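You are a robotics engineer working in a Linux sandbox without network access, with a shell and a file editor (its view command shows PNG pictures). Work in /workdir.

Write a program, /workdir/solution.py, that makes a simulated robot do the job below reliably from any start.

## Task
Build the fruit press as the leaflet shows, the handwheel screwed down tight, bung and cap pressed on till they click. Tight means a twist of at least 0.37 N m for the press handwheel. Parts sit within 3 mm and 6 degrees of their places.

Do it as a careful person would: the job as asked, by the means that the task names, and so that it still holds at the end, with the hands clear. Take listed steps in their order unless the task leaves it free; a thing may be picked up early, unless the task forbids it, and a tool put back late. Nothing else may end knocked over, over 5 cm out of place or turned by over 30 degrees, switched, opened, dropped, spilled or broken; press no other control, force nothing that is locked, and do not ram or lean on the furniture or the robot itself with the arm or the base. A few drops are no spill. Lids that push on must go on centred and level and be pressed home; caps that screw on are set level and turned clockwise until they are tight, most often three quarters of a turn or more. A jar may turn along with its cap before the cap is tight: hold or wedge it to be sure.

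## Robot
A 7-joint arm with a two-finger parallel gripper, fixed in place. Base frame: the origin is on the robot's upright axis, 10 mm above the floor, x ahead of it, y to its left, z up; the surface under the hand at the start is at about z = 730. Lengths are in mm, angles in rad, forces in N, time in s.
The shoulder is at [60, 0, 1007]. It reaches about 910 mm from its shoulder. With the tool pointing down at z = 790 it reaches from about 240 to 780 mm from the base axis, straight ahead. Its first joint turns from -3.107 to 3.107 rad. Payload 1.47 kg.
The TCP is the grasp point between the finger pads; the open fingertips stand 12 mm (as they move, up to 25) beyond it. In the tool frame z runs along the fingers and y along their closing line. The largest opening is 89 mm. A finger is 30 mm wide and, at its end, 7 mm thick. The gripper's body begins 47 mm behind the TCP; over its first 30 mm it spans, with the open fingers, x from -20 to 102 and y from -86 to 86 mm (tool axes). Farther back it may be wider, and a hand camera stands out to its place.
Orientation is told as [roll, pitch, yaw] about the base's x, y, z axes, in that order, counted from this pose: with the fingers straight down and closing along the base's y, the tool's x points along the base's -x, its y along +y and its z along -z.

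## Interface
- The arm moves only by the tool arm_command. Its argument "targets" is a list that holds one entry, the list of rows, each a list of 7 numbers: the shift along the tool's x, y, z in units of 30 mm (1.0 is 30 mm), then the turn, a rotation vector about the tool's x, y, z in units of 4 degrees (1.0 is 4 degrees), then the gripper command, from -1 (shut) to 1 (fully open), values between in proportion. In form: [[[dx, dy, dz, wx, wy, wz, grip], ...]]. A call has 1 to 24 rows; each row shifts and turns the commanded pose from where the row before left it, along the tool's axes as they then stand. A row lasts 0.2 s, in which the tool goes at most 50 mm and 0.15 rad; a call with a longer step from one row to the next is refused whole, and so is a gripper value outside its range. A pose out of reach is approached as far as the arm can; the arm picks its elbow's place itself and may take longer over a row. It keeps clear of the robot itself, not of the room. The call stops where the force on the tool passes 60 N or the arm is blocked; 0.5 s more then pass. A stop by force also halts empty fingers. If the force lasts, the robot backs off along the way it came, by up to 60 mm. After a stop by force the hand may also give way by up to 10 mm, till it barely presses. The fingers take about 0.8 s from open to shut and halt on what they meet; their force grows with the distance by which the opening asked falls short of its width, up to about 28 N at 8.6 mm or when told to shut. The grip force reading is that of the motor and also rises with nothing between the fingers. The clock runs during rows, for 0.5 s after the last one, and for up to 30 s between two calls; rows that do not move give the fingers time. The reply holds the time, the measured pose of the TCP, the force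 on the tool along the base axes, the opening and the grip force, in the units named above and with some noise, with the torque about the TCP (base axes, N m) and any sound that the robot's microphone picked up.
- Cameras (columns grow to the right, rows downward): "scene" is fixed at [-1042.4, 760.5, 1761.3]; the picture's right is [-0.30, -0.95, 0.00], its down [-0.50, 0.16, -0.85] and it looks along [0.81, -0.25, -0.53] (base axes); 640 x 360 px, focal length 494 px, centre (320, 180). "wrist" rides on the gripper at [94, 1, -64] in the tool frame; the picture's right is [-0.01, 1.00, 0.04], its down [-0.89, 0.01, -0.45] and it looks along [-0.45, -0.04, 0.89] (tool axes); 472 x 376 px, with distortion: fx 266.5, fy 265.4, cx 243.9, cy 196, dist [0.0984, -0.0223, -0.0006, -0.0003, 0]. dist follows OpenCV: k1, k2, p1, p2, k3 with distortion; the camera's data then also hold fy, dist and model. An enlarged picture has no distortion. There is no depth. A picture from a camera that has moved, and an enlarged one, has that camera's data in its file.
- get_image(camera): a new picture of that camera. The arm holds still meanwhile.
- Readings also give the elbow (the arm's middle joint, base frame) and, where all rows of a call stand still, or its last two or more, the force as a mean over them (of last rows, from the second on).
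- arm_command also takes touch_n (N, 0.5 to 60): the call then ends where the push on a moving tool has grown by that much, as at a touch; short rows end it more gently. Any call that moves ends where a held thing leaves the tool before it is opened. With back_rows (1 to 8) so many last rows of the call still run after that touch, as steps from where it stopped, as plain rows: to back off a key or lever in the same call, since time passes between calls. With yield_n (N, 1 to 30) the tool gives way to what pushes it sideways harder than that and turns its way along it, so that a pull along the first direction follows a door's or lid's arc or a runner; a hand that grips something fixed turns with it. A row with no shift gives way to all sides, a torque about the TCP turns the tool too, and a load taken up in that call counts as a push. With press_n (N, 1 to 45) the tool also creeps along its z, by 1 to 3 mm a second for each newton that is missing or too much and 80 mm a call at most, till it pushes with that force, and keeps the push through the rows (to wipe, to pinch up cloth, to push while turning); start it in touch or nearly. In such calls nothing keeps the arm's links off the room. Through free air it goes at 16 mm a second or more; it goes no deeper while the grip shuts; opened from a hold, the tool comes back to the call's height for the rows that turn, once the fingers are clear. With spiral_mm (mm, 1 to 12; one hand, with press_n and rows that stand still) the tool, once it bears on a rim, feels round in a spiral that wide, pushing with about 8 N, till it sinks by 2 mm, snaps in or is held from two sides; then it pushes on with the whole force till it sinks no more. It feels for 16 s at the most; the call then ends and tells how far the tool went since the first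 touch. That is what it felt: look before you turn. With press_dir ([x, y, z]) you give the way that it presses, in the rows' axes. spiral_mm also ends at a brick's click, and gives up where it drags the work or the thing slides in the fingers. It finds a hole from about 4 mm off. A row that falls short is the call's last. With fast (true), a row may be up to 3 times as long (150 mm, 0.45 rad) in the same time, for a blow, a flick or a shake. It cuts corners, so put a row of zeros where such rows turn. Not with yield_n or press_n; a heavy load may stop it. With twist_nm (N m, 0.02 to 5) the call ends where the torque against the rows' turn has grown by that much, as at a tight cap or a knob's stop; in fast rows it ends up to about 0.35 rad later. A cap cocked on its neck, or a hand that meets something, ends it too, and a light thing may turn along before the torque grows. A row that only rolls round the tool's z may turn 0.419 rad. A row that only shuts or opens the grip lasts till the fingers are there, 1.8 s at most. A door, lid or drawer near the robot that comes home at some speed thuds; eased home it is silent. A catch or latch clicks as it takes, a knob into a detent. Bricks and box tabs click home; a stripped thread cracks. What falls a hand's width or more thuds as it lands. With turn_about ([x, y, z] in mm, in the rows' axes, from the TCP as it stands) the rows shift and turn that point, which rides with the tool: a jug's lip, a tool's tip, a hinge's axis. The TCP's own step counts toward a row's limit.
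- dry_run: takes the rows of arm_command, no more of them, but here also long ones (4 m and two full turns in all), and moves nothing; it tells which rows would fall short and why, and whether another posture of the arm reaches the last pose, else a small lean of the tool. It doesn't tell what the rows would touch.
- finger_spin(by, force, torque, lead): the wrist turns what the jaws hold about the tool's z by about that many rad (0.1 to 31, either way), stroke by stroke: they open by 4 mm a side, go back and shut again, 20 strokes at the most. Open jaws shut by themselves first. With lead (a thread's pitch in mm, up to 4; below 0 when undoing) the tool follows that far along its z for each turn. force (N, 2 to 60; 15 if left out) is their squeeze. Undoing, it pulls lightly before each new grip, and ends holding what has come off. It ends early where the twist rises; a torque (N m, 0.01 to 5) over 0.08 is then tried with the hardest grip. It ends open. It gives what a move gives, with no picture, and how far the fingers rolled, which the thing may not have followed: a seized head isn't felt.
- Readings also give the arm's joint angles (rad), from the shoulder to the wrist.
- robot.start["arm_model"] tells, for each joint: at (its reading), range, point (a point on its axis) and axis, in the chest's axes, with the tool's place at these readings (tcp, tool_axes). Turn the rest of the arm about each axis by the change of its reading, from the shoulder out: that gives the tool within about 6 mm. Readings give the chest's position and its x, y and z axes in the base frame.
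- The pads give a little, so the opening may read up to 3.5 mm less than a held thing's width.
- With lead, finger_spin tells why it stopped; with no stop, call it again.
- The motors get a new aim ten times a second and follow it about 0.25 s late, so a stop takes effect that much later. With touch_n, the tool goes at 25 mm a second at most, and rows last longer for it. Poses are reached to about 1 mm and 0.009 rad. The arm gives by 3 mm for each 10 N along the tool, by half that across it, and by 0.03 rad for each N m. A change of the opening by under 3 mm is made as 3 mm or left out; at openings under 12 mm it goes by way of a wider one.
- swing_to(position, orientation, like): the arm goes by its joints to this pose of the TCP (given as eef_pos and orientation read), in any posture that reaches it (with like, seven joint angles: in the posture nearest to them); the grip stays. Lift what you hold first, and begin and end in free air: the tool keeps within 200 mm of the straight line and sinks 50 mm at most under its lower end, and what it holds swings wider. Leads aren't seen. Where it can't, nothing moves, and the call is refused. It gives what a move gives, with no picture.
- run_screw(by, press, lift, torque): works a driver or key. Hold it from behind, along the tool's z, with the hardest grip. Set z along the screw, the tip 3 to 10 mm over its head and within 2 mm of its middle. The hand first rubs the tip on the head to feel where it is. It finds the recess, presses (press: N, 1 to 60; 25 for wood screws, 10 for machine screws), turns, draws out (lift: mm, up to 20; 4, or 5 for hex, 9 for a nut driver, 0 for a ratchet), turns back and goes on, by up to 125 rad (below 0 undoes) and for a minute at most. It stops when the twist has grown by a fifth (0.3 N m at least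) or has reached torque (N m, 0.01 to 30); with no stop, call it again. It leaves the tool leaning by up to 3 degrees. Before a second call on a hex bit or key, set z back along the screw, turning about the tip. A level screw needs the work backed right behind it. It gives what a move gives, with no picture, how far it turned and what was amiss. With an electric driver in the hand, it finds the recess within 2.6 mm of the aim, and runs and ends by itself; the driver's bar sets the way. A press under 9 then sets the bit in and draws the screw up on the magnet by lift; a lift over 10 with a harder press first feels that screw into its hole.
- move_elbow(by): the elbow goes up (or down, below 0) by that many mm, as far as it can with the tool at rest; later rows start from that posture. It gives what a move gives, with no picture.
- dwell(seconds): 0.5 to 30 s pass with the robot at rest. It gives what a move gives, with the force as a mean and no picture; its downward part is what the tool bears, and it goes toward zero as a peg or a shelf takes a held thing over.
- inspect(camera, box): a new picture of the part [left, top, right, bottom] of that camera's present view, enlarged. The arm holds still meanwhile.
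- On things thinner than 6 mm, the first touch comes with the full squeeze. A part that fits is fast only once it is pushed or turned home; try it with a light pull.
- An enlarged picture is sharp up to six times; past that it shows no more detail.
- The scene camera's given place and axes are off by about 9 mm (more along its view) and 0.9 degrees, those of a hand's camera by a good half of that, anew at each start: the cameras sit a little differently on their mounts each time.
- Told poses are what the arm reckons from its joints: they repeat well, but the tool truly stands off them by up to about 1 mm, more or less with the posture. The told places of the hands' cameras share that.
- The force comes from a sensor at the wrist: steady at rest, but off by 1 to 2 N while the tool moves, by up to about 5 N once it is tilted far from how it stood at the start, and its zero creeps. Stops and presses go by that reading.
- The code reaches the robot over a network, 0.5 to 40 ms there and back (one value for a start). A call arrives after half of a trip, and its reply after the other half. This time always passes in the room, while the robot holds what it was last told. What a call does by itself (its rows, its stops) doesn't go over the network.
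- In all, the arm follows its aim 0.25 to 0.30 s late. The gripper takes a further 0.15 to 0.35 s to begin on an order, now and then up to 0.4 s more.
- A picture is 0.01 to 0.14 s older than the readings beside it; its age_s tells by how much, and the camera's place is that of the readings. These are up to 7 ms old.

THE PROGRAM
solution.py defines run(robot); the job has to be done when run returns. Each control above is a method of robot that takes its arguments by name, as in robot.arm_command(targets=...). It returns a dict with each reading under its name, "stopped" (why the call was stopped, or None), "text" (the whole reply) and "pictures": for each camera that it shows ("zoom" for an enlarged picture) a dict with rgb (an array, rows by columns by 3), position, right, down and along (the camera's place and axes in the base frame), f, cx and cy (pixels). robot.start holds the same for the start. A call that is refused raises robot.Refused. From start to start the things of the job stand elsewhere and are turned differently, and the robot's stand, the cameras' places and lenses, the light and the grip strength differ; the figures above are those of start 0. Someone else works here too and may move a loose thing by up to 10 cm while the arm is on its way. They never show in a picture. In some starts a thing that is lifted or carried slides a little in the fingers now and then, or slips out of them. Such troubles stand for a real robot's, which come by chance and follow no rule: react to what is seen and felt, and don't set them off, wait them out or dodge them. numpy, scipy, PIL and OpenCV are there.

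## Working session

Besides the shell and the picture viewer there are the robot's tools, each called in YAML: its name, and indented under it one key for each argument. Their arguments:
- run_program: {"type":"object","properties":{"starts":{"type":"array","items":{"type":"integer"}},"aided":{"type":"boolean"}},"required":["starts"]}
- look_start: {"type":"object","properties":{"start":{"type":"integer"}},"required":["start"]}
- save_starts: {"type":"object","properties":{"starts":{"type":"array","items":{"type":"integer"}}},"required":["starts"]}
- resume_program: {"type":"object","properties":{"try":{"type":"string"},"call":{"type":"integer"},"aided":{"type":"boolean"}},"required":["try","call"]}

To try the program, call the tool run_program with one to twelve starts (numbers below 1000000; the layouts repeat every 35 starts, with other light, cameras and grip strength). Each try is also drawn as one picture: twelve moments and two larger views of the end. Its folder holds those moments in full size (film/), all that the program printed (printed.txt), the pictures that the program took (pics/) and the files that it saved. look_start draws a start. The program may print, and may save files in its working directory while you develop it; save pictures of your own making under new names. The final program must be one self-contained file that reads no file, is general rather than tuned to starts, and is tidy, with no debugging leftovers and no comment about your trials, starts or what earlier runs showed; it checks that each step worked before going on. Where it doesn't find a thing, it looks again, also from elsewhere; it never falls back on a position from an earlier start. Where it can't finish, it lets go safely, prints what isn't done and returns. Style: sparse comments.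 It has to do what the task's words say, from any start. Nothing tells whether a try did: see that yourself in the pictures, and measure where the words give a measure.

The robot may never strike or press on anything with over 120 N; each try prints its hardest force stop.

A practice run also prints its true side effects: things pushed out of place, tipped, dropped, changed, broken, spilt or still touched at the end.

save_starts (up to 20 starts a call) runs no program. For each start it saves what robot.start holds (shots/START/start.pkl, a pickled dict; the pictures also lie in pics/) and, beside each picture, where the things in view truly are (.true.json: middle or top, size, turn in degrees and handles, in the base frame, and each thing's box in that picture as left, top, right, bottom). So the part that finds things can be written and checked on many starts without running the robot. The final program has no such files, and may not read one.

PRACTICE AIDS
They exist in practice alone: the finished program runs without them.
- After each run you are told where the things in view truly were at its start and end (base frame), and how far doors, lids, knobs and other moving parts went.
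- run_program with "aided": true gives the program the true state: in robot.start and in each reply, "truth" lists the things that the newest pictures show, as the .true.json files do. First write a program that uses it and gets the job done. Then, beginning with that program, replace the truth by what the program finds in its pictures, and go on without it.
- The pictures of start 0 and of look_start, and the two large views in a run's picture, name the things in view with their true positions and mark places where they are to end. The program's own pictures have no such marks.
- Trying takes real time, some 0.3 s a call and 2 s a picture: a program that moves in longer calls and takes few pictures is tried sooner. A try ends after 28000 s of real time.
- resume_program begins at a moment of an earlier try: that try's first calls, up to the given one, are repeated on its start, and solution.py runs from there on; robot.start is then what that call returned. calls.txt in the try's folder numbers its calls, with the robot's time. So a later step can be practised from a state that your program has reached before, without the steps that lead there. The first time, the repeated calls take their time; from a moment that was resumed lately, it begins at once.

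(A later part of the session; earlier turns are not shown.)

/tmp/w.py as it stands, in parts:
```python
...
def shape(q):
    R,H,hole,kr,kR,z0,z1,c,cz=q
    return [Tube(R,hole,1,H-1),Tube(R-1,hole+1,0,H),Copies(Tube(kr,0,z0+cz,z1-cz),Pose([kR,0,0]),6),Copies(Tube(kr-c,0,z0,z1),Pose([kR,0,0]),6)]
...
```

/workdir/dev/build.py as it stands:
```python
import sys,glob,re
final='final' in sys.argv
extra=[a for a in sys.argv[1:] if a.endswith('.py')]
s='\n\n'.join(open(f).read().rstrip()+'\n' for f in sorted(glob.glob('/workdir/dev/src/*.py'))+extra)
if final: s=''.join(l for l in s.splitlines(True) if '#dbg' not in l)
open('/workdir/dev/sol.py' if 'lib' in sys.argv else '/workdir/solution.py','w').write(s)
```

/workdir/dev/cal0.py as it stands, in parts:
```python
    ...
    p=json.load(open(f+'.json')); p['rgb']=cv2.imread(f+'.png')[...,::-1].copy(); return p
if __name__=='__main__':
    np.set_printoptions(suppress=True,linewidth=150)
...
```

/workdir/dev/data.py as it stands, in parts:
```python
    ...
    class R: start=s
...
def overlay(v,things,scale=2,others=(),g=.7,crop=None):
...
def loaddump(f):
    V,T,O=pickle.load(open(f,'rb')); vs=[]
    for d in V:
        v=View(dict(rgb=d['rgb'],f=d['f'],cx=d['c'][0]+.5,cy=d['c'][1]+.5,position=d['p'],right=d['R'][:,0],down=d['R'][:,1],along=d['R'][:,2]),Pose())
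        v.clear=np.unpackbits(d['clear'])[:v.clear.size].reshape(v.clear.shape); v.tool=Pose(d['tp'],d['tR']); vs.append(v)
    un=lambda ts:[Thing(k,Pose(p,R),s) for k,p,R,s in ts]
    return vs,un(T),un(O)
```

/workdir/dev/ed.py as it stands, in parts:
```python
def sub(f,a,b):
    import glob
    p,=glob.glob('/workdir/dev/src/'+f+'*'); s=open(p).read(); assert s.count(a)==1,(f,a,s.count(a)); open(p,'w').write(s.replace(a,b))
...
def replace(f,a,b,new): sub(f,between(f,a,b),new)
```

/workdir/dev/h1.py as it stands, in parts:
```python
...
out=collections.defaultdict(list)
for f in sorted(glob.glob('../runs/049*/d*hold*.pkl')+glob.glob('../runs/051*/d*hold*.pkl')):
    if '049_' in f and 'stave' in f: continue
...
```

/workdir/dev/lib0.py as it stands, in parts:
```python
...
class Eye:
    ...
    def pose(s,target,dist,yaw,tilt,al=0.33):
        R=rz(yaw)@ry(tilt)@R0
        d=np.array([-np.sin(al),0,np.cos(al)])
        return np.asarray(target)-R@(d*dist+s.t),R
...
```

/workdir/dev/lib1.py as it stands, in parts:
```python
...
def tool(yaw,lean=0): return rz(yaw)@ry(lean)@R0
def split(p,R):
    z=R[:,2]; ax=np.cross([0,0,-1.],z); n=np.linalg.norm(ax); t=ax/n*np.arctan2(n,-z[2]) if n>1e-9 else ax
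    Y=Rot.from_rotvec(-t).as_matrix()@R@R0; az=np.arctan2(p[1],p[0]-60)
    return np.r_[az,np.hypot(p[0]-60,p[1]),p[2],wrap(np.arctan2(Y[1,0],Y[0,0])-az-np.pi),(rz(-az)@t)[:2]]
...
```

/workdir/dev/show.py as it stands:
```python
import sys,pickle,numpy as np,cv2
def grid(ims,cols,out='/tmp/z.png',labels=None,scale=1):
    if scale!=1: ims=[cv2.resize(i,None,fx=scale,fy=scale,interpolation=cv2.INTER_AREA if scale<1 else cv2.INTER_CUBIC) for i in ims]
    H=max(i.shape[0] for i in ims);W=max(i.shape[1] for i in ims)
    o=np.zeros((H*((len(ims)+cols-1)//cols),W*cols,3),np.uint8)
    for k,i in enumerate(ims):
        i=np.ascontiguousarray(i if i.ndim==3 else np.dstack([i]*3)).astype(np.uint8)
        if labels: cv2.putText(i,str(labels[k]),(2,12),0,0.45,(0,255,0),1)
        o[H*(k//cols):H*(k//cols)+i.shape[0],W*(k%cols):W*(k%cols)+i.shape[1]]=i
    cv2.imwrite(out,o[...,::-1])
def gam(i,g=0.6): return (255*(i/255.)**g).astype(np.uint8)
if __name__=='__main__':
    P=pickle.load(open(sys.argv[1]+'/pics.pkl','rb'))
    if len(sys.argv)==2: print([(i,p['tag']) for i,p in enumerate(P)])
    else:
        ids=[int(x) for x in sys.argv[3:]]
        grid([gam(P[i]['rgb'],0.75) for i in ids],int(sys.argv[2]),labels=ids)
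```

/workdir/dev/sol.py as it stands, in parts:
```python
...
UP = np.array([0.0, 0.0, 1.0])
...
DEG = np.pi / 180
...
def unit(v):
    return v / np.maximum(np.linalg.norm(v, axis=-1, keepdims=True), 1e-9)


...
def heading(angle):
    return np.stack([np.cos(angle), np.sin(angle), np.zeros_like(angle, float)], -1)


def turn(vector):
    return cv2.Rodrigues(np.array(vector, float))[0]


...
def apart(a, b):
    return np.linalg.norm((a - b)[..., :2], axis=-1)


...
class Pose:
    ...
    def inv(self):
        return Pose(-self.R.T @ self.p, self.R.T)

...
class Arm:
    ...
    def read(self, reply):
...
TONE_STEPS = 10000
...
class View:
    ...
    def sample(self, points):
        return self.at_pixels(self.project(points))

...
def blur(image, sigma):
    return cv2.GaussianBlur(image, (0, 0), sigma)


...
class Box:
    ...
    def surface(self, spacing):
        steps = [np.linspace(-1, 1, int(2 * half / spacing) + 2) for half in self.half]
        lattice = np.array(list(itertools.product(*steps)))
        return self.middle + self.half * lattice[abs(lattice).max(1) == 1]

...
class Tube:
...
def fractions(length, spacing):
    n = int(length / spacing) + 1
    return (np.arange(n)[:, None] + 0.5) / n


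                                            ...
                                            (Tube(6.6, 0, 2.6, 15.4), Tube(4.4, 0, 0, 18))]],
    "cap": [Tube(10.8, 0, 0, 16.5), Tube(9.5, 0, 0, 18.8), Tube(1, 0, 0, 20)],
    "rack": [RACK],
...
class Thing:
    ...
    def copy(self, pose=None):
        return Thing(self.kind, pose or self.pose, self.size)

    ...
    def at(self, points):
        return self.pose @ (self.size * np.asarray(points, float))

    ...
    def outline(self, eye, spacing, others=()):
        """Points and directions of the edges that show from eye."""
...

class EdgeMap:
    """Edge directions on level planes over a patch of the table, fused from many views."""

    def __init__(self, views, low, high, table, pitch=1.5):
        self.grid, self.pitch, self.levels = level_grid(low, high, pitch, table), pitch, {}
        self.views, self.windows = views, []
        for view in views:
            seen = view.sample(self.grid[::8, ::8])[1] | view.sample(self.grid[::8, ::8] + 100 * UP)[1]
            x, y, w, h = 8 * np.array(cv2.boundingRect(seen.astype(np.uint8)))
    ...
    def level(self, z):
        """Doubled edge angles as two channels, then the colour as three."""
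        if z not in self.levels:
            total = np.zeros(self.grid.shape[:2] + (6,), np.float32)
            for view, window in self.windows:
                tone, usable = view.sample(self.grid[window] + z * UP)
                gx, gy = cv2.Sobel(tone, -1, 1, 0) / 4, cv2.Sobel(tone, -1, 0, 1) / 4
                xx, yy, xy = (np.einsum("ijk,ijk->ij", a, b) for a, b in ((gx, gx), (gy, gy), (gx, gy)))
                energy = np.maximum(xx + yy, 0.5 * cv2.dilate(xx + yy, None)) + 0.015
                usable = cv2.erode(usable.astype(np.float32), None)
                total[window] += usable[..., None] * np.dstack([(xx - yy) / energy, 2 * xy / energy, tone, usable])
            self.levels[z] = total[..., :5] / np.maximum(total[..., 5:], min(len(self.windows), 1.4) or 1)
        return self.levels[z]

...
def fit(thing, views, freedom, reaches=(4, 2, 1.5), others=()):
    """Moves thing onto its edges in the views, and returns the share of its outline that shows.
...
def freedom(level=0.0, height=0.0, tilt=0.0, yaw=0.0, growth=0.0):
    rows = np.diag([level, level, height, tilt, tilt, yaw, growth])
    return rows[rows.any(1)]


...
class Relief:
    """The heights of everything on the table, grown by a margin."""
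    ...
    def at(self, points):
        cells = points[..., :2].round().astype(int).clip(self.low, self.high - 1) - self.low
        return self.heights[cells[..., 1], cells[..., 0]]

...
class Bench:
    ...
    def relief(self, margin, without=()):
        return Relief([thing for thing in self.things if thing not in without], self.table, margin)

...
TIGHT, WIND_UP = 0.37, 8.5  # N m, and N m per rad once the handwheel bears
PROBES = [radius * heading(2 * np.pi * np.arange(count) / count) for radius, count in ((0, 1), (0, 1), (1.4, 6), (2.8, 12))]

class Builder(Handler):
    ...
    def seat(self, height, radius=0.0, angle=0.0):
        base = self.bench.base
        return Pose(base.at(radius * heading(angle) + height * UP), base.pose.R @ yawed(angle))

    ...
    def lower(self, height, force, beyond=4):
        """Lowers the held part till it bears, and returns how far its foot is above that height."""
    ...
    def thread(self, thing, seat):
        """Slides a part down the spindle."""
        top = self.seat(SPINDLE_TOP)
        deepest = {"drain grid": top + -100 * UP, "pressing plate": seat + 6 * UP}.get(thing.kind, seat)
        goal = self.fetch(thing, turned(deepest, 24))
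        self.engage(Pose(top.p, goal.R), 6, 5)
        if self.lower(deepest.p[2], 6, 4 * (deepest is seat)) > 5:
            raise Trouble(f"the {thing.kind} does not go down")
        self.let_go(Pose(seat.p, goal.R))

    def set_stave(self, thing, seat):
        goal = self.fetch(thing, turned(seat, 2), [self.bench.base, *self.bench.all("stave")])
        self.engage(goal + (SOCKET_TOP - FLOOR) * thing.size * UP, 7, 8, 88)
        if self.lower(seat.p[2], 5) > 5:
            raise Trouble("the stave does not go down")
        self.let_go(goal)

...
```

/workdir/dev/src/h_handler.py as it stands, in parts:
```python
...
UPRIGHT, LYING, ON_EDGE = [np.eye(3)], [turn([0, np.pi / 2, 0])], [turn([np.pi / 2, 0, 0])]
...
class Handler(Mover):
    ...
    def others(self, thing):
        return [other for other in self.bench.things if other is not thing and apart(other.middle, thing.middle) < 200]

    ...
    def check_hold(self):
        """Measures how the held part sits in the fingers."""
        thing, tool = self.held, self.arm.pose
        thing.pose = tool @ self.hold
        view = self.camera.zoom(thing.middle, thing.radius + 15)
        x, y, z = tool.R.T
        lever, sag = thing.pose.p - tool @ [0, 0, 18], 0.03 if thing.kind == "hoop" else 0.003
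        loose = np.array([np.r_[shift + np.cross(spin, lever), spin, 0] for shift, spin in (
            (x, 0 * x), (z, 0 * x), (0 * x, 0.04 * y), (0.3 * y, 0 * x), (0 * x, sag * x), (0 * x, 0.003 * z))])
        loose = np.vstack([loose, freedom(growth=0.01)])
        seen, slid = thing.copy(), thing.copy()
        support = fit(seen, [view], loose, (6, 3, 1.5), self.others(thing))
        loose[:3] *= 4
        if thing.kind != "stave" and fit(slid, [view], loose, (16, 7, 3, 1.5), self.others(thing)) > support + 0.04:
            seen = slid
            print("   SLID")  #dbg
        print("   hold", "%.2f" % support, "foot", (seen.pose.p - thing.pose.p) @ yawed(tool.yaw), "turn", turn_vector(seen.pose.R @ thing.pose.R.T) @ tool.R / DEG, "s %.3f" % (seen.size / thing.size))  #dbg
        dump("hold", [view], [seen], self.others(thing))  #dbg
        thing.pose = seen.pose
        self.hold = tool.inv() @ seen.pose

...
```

```bash
cd /workdir/dev; cat ed.py; python3 - <<'E'
from ed import *
s=open('src/h_handler.py').read()
a=s.index('        x, y, z = tool.R.T\n'); b=s.index('        print("   hold"')
s=s[:a]+'''        x, y, z = tool.R.T
        lever, stave = thing.pose.p - tool @ [0, 0, 18], thing.kind == "stave"
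        pivot, sag = 0.04 if stave else 0.004, 0.03 if thing.kind == "hoop" else 0.003
        loose = np.array([np.r_[shift + np.cross(spin, lever), spin, 0] for shift, spin in (
            (x, 0 * x), (z, 0 * x), (0 * x, pivot * y), (0.3 * y, 0 * x), (0 * x, sag * x), (0 * x, 0.003 * z))])
        loose, fits = np.vstack([loose, freedom(growth=0.01)]), []
        for slide in (0,) if stave else (0, 4, 8):
            seen = thing.copy(thing.pose + -slide * UP)
            fits.append((fit(seen, [view], loose, (6 if stave else 4, 2.5, 1.5), self.others(thing)) - 0.08 * bool(slide), seen))
        support, seen = max(fits, key=lambda entry: entry[0])
'''+s[b:]
open('src/h_handler.py','w').write(s)
sub('i_','4 * (deepest is seat)) > 5:','4 * (deepest is seat)) > SLIDE:')
sub('i_','if self.lower(seat.p[2], 5) > 5:','if self.lower(seat.p[2], 5) > SLIDE:')
sub('i_','PROBES = [','SLIDE = 10.0  # the most that a part may have slid in the fingers\nPROBES = [')
E
ls ../runs/0{48,49,50,51}*/d*{drop,look}*.pkl 2>/dev/null | sed 's/..\/runs\///;s/.pkl//;s/_start//' | tr '\n' ' '; python3 -c "
from data import *
V,T,O=loaddump(sorted(glob.glob('../runs/050_start10/d*drop*'))[0]); print([(v.rgb.shape,round(v.f),(v.camera.p-T[0].pose.p).round()) for v in V]); print(cv2.__version__)"
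```

```text
def sub(f,a,b):
    import glob
    p,=glob.glob('/workdir/dev/src/'+f+'*'); s=open(p).read(); assert s.count(a)==1,(f,a,s.count(a)); open(p,'w').write(s.replace(a,b))
def between(f,a,b):
    import glob
    s=open(glob.glob('/workdir/dev/src/'+f+'*')[0]).read(); return s[s.index(a):s.index(b) if b else None]
def replace(f,a,b,new): sub(f,between(f,a,b),new)
0481/d001_look_handwheel 0481/d002_look_bung 0481/d018_look_stave 04824/d001_look_draingrid 04824/d002_look_draingrid 0484/d062_look_thrustring 0489/d001_look_bung 0489/d031_look_stave 0490/d048_look_hoop 04915/d001_look_handwheel 04924/d001_look_handwheel 04924/d005_look_bung 04924/d006_look_bung 04924/d007_look_bung 04924/d008_look_bung 04924/d009_look_bung 04924/d010_look_bung 04924/d011_look_bung 04924/d012_look_bung 04924/d013_look_bung 04924/d014_look_bung 04929/d018_look_stave 04929/d022_look_stave 04933/d001_look_bung 04933/d028_look_stave 04933/d030_look_stave 04933/d032_look_stave 0497/d004_look_bung 05010/d020_drop_stave 05010/d022_drop_thrustring 05010/d024_drop_block 05010/d026_drop_hoop 05011/d021_drop_stave 05011/d023_drop_hoop 05011/d025_drop_thrustring 05011/d027_drop_pressingplate 05012/d024_drop_stave 05012/d026_drop_block 05012/d028_drop_pressingplate 05012/d030_drop_thrustring 05014/d017_drop_stave 05014/d019_drop_hoop 05014/d021_drop_block 05014/d023_drop_handwheel 05018/d020_drop_stave 05018/d022_drop_cap 05018/d025_drop_block 05019/d017_drop_stave 05019/d019_drop_thrustring 05019/d021_drop_block 05019/d023_drop_cap 05020/d008_drop_stave 05020/d010_drop_block 05020/d012_drop_handwheel 05020/d014_drop_cap 05021/d001_look_handwheel 05021/d002_look_bung 05021/d013_drop_stave 05021/d015_drop_cap 05021/d017_drop_block 05021/d019_drop_handwheel 05022/d011_drop_stave 05022/d013_drop_thrustring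 05022/d015_drop_cap 05022/d017_drop_block 0505/d008_look_stave 0510/d017_look_stave 05111/d007_look_draingrid 05111/d009_look_draingrid 05111/d049_look_stave 05111/d051_look_stave 05112/d001_look_handwheel 05114/d047_look_hoop 05114/d048_look_hoop 05114/d050_look_hoop 05114/d051_look_hoop 05114/d053_look_hoop 05114/d054_look_hoop 05114/d056_look_hoop 05114/d057_look_hoop [((376, 472, 3), 338, array([-67., -90., 325.])), ((376, 472, 3), 380, array([-30., -95., 324.])), ((376, 472, 3), 378, array([ -0.,   1., 341.])), ((376, 472, 3), 378, array([-95.,  32., 324.])), ((376, 472, 3), 327, array([-113.,   -1.,  325.]))]
4.12.0
```

```bash
cd /workdir/dev; grep -c "slide in" src/h_handler.py; cat > src/ef_clues.py <<'E'
class Clues:
    """The edges in some views that no known thing accounts for, in eight directions."""

    def __init__(self, views, known):
        self.views, self.known = views, known
        self.maps = [self.unexplained(view) for view in views]

    def unexplained(self, view):
        cosine, sine = edge_directions(np.float32(view.packed) / TONE_STEPS)
        explained = np.zeros((8,) + cosine.shape, np.uint8)
        for thing in self.known:
            if view.sample(thing.at(thing.frame)[None])[1].any():
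                direction, y, x = self.cells(view, *self.in_camera(thing, view))
                explained[(direction + [[-1], [0], [1]]) % 8, y, x] = 1
        return np.float32([(cosine * c + sine * s).clip(0) ** 2 * view.clear * (1 - cv2.dilate(mask, None, iterations=2))
                           for (c, s, _), mask in zip(heading(np.arange(8) * np.pi / 4), explained)])

    def in_camera(self, thing, view):
        points, along = thing.outline(view.camera.p, 2.0, [other for other in self.known if other is not thing])
        return (view.camera.inv() @ points).T, (along @ view.camera.R).T

    @staticmethod
    def cells(view, points, along):
        """Direction, row and column of edges that are given by their coordinates in the camera's frame."""
        u, v = points[:2] / points[2].clip(1)
        direction = np.arctan2(along[0] - u * along[2], v * along[2] - along[1]) * (4 / np.pi) + 8.5
        x, y = ((w * view.f + float(middle + 0.5)).clip(0, size - 1).astype(np.int32)
                for w, middle, size in zip((u, v), view.centre, view.clear.shape[::-1]))
        return direction.astype(np.int32) & 7, y, x

    def spread(self, pixels):
        """The maps with each edge felt that far off, less what is usual thereabouts."""
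        result = [maps.copy() for maps in self.maps]
        for maps in result:
            for image, _ in itertools.product(maps, range(pixels)):
                np.maximum(image, cv2.dilate(image, None) * 0.5 ** (1 / pixels), out=image)
            maps -= 0.6 * blur(maps.mean(0), 6)
        return result

    def score(self, thing):
        """How much of a thing's outline shows."""
        shown, whole = 0, 0
        for view, maps in zip(self.views, self.spread(1)):
            shown += maps[self.cells(view, *self.in_camera(thing, view))].sum()
            whole += len(thing.outline(view.camera.p, 2.0)[0])
        return shown / whole

    def scores(self, model, middles, axes, spread):
        """Rough scores of many poses at once."""
        directions, outlines = outline_bank(model.kind)
        total = 0
        for view, maps in zip(self.views, spread):
            nearest = (np.einsum("ni,nij->nj", np.float32(view.camera.p - middles), axes) @ directions.T).argmax(1)
            points, along = np.split((np.float32(view.camera.R.T) @ axes @ outlines[nearest]).transpose(1, 0, 2), 2, 2)
            points = points * float(model.size) + np.float32(view.camera.inv() @ middles).T[..., None]
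            total += maps[self.cells(view, points, along)].mean(1)
        return total / len(self.views)

    def search(self, model, middles, axes):
        """Breeds the best of many poses, and returns the thing at a few distinct ones."""
        random = np.random.default_rng(0)
        for pixels, kept in ((6, 1500), (5, 600), (4, 300), (3, 150), (2, 80), (2, 40), (1, 0)):
            spread = self.spread(pixels)
            order = np.argsort(-np.concatenate([self.scores(model, middles[k:k + 2000], axes[k:k + 2000], spread)
                                                for k in range(0, len(axes), 2000)]))
            niches = np.c_[middles / (6 if kept else 20), abs(axes[:, :, 2]) * (4 if kept else 1), axes[:, 2, 2]][order]
            best = order[np.sort(np.unique(niches.round(), axis=0, return_index=True)[1])]
            if not kept:
                return [model.copy(Pose(middles[k], np.float64(axes[k])) @ Pose(-model.size * model.bounds.middle)) for k in best[:6]]
            parents = np.repeat(best[:kept], 30000 // kept)
            steps = random.normal(size=(2, len(parents), 3)) * random.uniform(0, pixels, (len(parents), 1))
            middles = middles[parents] + steps[0] * [1, 1, 2]
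            axes = np.float32(Rotation.from_rotvec(steps[1] * 2 / model.radius).as_matrix()) @ axes[parents]


@functools.lru_cache(None)
def outline_bank(kind):
    """Directions of sight, and for each a few points of the outline about the thing's middle, then their directions."""
    model, directions, outlines = Thing(kind, Pose(), 1.0), unit(Box(-np.ones(3), np.ones(3)).surface(0.3)), []
    for direction in directions:
        points, along = model.outline(model.middle + 350 * direction, 2.0)
        picks = (fractions(31, 1)[:, 0] * len(points)).astype(int)
        outlines.append(np.vstack([points[picks] - model.middle, along[picks]]).T)
    return np.float32(directions), np.float32(outlines)
E
python3 - <<'E'
from ed import *
sub('e_f','''                gx, gy = cv2.Sobel(tone, -1, 1, 0) / 4, cv2.Sobel(tone, -1, 0, 1) / 4
                xx, yy, xy = (np.einsum("ijk,ijk->ij", a, b) for a, b in ((gx, gx), (gy, gy), (gx, gy)))
                energy = np.maximum(xx + yy, 0.5 * cv2.dilate(xx + yy, None)) + 0.015
''','')
sub('e_f','np.dstack([(xx - yy) / energy, 2 * xy / energy, tone, usable])','np.dstack([*edge_directions(tone), tone, usable])')
sub('e_f','class EdgeMap:','''def edge_directions(tone):
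    """Cosine and sine of twice the edges' angle, fading where there is no edge."""
    gx, gy = cv2.Sobel(tone, -1, 1, 0) / 4, cv2.Sobel(tone, -1, 0, 1) / 4
    xx, yy, xy = (np.einsum("ijk,ijk->ij", a, b) for a, b in ((gx, gx), (gy, gy), (gx, gy)))
    energy = np.maximum(xx + yy, 0.5 * cv2.dilate(xx + yy, None)) + 0.015
    return (xx - yy) / energy, 2 * xy / energy


class EdgeMap:''')
E
ls src; cat build.py | head -20
cat > fz.py <<'E'
from data import *
FALLS={"stave":LYING+ON_EDGE,"bung":LYING,"cap":UPRIGHT+LYING+[turn([np.pi,0,0])]}
def strew(model,near,relief,n):
    random=np.random.default_rng(0)
    rests=np.array(FALLS.get(model.kind,UPRIGHT))
    tilt=random.normal(size=(n,3))*random.choice([0,0,0.2,0.5,2],(n,1))
    axes=np.float32((Rotation.from_rotvec(tilt)*Rotation.from_rotvec(random.uniform(0,2*np.pi,(n,1))*UP)).as_matrix()@rests[random.integers(len(rests),size=n)])
    middles=near+heading(random.uniform(0,7,n))*190*random.random((n,1))**.7
    probes=np.float32(model.size*(random.permutation(model.frame)[:40]-model.bounds.middle))
    for k in range(0,n,5000):
        pts=probes@axes[k:k+5000].transpose(0,2,1)+middles[k:k+5000,None]
        middles[k:k+5000,2]+=(relief.at(pts)-pts[...,2]).max(1)-1
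    return middles,axes
def one(f):
    V,T,O=loaddump(f); t=T[0]; near=t.pose.p
    t0=time.time(); C=Clues(V,O); t1=time.time()
    m,a=strew(t,near,Relief([o for o in O if o.kind!='leaflet'],near[2],0),300000); t2=time.time()
    c=C.search(t,m,a); t3=time.time()
    S=[(fit(x,V,freedom(2,2,2/x.radius,2/x.radius),(3,1.5),O),C.score(x),x) for x in c]; S.sort(key=lambda s:-s[1]); x=S[0][2]
    far=[s for s in S if apart(s[2].middle,x.middle)>x.radius*.7]
    print(f[17:-4].replace('_drop',''),'fit %.2f clue %.2f'%S[0][:2],'2nd %.2f'%S[1][1],'far %.2f %.2f'%(far[0][:2] if far else (0,0)),x.middle-near,'tilt %.0f'%(x.pose.tilt/DEG),'low %.1f'%(x.at(x.frame)[:,2].min()-near[2]),np.diff([t0,t1,t2,t3,time.time()]),flush=True)
    return [overlay(V[i],[x],2,O,crop=130) for i in (0,3) if i<len(V)]
if __name__=='__main__':
    import multiprocessing as mp
    F=[f for p in sys.argv[1:] for f in sorted(glob.glob('../runs/050*/d*drop_%s*'%p))]
    ims=sum(mp.Pool(2).map(one,F,1),[]); grid(ims,6)
E
OMP_NUM_THREADS=1 timeout 550 python3 fz.py stave
```

```text
1
a_geom.py
b_arm.py
c_view.py
d_solids.py
e_find.py
ef_clues.py
f_bench.py
g_mover.py
h_handler.py
i_steps.py
z_dbg.py
import sys,glob,re
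final='final' in sys.argv
extra=[a for a in sys.argv[1:] if a.endswith('.py')]
s='\n\n'.join(open(f).read().rstrip()+'\n' for f in sorted(glob.glob('/workdir/dev/src/*.py'))+extra)
if final: s=''.join(l for l in s.splitlines(True) if '#dbg' not in l)
open('/workdir/dev/sol.py' if 'lib' in sys.argv else '/workdir/solution.py','w').write(s)
10/d020_stave fit 0.24 clue 0.13 2nd 0.12 far 0.31 0.02 [  22.6 -103.4   81.3] tilt 162 low 37.1 [0.6 1.2 3.9 1. ]
11/d021_stave fit 0.38 clue 0.23 2nd 0.23 far 0.20 0.13 [-28.1  81.2   3.2] tilt 91 low -1.8 [0.6 1.3 4.  1.2]
12/d024_stave fit 0.51 clue 0.26 2nd 0.26 far 0.37 0.04 [ 30.  -42.9   3.1] tilt 88 low -3.4 [0.5 1.2 3.5 0.8]
14/d017_stave fit 0.21 clue 0.09 2nd 0.07 far 0.00 0.00 [ 75.  -95.2  44.2] tilt 127 low 7.9 [0.5 1.2 3.8 1.3]
18/d020_stave fit 0.21 clue 0.13 2nd 0.13 far 0.20 0.07 [ -5.6 -75.2  73.6] tilt 156 low 29.5 [0.6 1.3 3.4 1.1]
19/d017_stave fit 0.22 clue 0.09 2nd 0.07 far 0.00 0.00 [114.1 -93.5  62.9] tilt 44 low 21.6 [0.5 1.3 3.8 1.3]
20/d008_stave fit 0.22 clue 0.15 2nd 0.14 far 0.20 0.10 [ 5.3 -9.  76. ] tilt 167 low 32.5 [0.4 1.3 3.8 1.2]
21/d013_stave fit 0.24 clue 0.10 2nd 0.10 far 0.20 0.10 [-94.5 101.6   6. ] tilt 103 low -10.0 [0.5 1.3 3.7 0.9]
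22/d011_stave fit 0.20 clue 0.12 2nd 0.10 far 0.23 0.10 [ 11.7 -21.3  69.8] tilt 152 low 25.6 [0.5 1.3 3.9 1.1]
```

```bash
cd /workdir/dev; sed -i 's|\* (4 / np.pi) + 8.5|* (8 / np.pi) + 8.5|' src/ef_clues.py; OMP_NUM_THREADS=1 timeout 550 python3 fz.py stave
```

```text
10/d020_stave fit 0.32 clue 0.36 2nd 0.36 far 0.00 0.00 [-93.1  33.7  21.6] tilt 89 low 14.6 [0.5 1.3 3.5 0.7]
11/d021_stave fit 0.36 clue 0.52 2nd 0.51 far 0.00 0.00 [-28.1  81.2   3.4] tilt 89 low -2.2 [0.5 1.2 3.6 1. ]
12/d024_stave fit 0.55 clue 0.70 2nd 0.67 far 0.00 0.00 [ 29.9 -42.8   3.7] tilt 90 low -1.2 [0.5 1.2 3.6 0.8]
14/d017_stave fit 0.30 clue 0.49 2nd 0.48 far 0.00 0.00 [-50.2 -13.6   4.6] tilt 91 low -1.6 [0.5 1.3 3.3 0.9]
19/d017_stave fit 0.31 clue 0.36 2nd 0.35 far 0.00 0.00 [ -1.1 -10.5  14.6] tilt 59 low -13.5 [0.5 1.2 3.4 1. ]
18/d020_stave fit 0.39 clue 0.50 2nd 0.44 far 0.36 0.17 [ 3.  32.4  3.3] tilt 85 low -5.3 [0.6 1.3 3.9 1.1]
20/d008_stave fit 0.36 clue 0.65 2nd 0.65 far 0.00 0.00 [-19.7 -10.2  45.6] tilt 89 low 33.0 [0.4 1.3 3.9 1.2]
21/d013_stave fit 0.37 clue 0.45 2nd 0.45 far 0.20 0.33 [ -1.8 -32.7  50.2] tilt 86 low 42.5 [0.5 1.3 3.9 1.5]
22/d011_stave fit 0.29 clue 0.57 2nd 0.50 far 0.00 0.00 [-33.4 -25.2  61.9] tilt 84 low 43.5 [0.5 1.3 3.6 1.1]
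```

View /tmp/z.png

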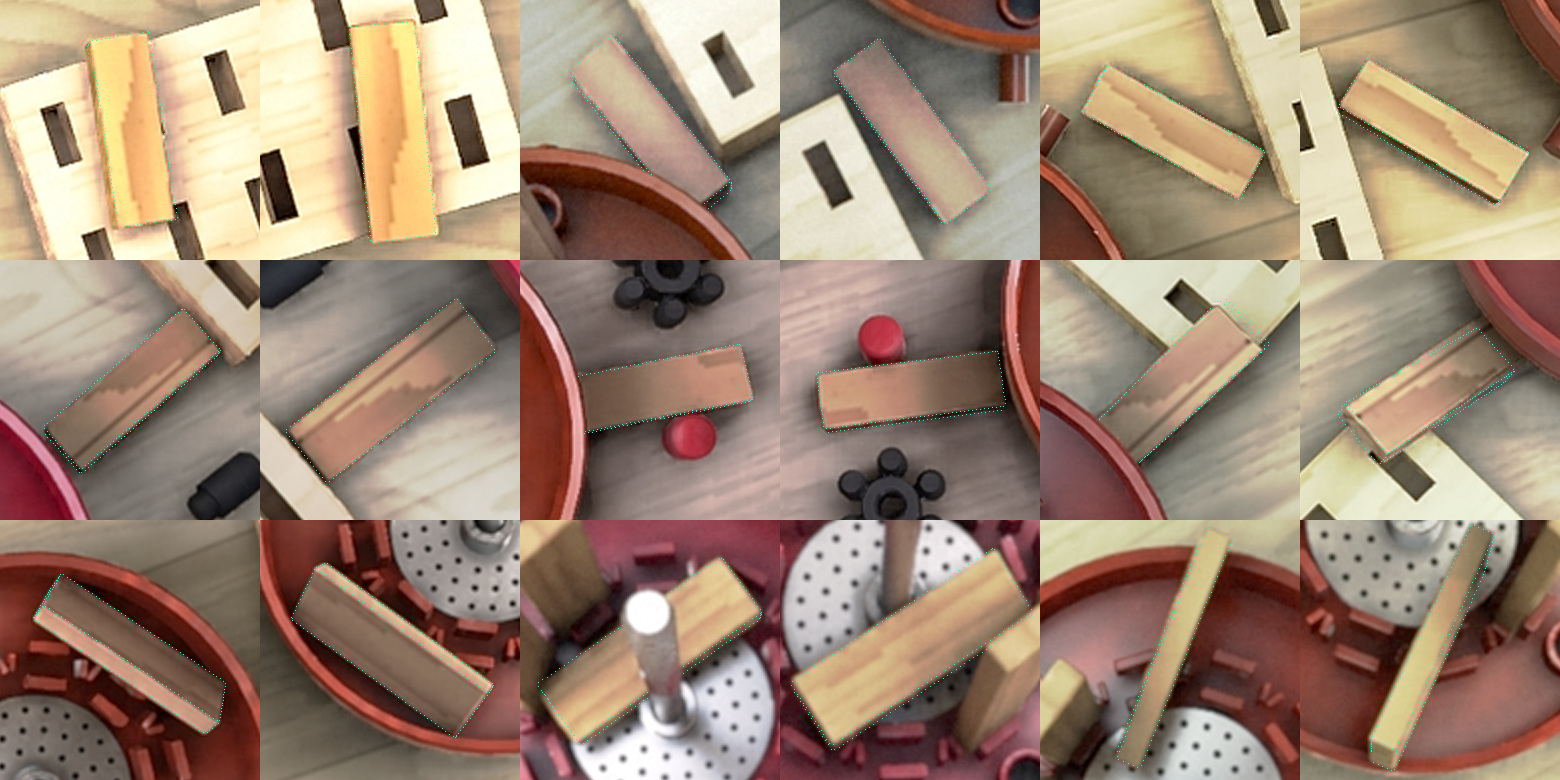

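```bash
cd /workdir/dev; python3 - <<'E'
from ed import *
sub('d_','"cap": [Tube(10.8, 0, 0, 16.5), Tube(9.5, 0, 0, 18.8), Tube(1, 0, 0, 20)]','"cap": [Tube(10.8, 6.5, 0, 16.5), Tube(9.5, 0, 10, 18.8), Tube(1, 0, 12, 20)]')
E
sed -i 's/for i in (0,3) if i<len(V)/for i in (2,) if i<len(V)/; s/overlay(V\[i\],\[x\],2,O,crop=130)/overlay(V[i],[x],int(np.clip(90\/x.radius,1,5)),O,crop=100)/; s/grid(ims,6)/grid(ims,7)/' fz.py; OMP_NUM_THREADS=1 timeout 550 python3 fz.py cap press hoop hand thrust block | cut -d'[' -f1,2
```

```text
18/d022_cap fit 0.37 clue 0.61 2nd 0.59 far 0.00 0.00 [-25.7  23.1  18. ] tilt 179 low 8.5 
19/d023_cap fit 0.35 clue 0.67 2nd 0.63 far 0.00 0.00 [ 94.9 -63.5   7.2] tilt 175 low -3.0 
20/d014_cap fit 0.36 clue 0.63 2nd 0.58 far 0.00 0.00 [-104.    -9.3    7.9] tilt 175 low -1.6 
21/d015_cap fit 0.33 clue 0.42 2nd 0.42 far 0.00 0.00 [ 46.4 -25.6  10.9] tilt 88 low 0.5 
22/d015_cap fit 0.30 clue 0.45 2nd 0.44 far 0.00 0.00 [-0.4 -8.5 45.2] tilt 92 low 34.3 
11/d027_pressingplate fit 0.47 clue 0.68 2nd 0.67 far 0.00 0.00 [-27.6 -27.7  38.4] tilt 15 low -0.5 
12/d028_pressingplate fit 0.38 clue 0.54 2nd 0.52 far 0.00 0.00 [ -3.6 -49.9  53.4] tilt 54 low -0.6 
10/d026_hoop fit 0.36 clue 0.60 2nd 0.59 far 0.00 0.00 [-9.2 -5.7  9.4] tilt 1 low -1.0 
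11/d023_hoop fit 0.26 clue 0.57 2nd 0.47 far 0.00 0.00 [-61.9 -10.2   8.8] tilt 1 low -2.1 
14/d019_hoop fit 0.28 clue 0.54 2nd 0.54 far 0.00 0.00 [-16.6 -14.4   9.5] tilt 0 low -0.6 
14/d023_handwheel fit 0.29 clue 0.47 2nd 0.46 far 0.00 0.00 [43.6 -8.1  8.9] tilt 179 low 0.1 
20/d012_handwheel fit 0.30 clue 0.48 2nd 0.48 far 0.00 0.00 [ 16.6 -45.2   7.7] tilt 1 low -1.1 
10/d022_thrustring fit 0.41 clue 0.60 2nd 0.60 far 0.00 0.00 [-94.1  -8.6   2.9] tilt 3 low -1.7 
21/d019_handwheel fit 0.28 clue 0.46 2nd 0.45 far 0.00 0.00 [-15.4 -58.6  14. ] tilt 19 low -1.1 
11/d025_thrustring fit 0.37 clue 0.60 2nd 0.60 far 0.00 0.00 [-12.3   2.4   2. ] tilt 176 low -2.9 
12/d030_thrustring fit 0.37 clue 0.61 2nd 0.61 far 0.00 0.00 [-31.    1.8   2.6] tilt 178 low -1.9 
19/d019_thrustring fit 0.32 clue 0.64 2nd 0.63 far 0.00 0.00 [ 3.4 -5.   2.8] tilt 175 low -2.8 
22/d013_thrustring fit 0.30 clue 0.53 2nd 0.52 far 0.00 0.00 [-10.8  12.9   2.7] tilt 172 low -3.6 
10/d024_block fit 0.30 clue 0.40 2nd 0.40 far 0.00 0.00 [-1.1 -0.   7.6] tilt 177 low -3.3 
12/d026_block fit 0.25 clue 0.38 2nd 0.37 far 0.23 0.37 [-112.6   -9.5  -10.1] tilt 84 low -35.5 
14/d021_block fit 0.36 clue 0.56 2nd 0.55 far 0.00 0.00 [ 59.7 -43.2   8.8] tilt 1 low -1.2 
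18/d025_block fit 0.27 clue 0.54 2nd 0.54 far 0.00 0.00 [-37.1 -51.8   9.3] tilt 179 low -0.9 
19/d021_block fit 0.41 clue 0.62 2nd 0.62 far 0.00 0.00 [-2.3 -5.2  8.6] tilt 179 low -1.9 
20/d010_block fit 0.32 clue 0.55 2nd 0.55 far 0.00 0.00 [-12.4 -28.6   9.9] tilt 179 low -0.0 
21/d017_block fit 0.14 clue 0.24 2nd 0.23 far 0.18 0.21 [-149.6 -114.6   10.8] tilt 62 low -14.7 
22/d017_block fit 0.30 clue 0.56 2nd 0.56 far 0.00 0.00 [-20.7 -43.4   8.3] tilt 177 low -3.0 
```

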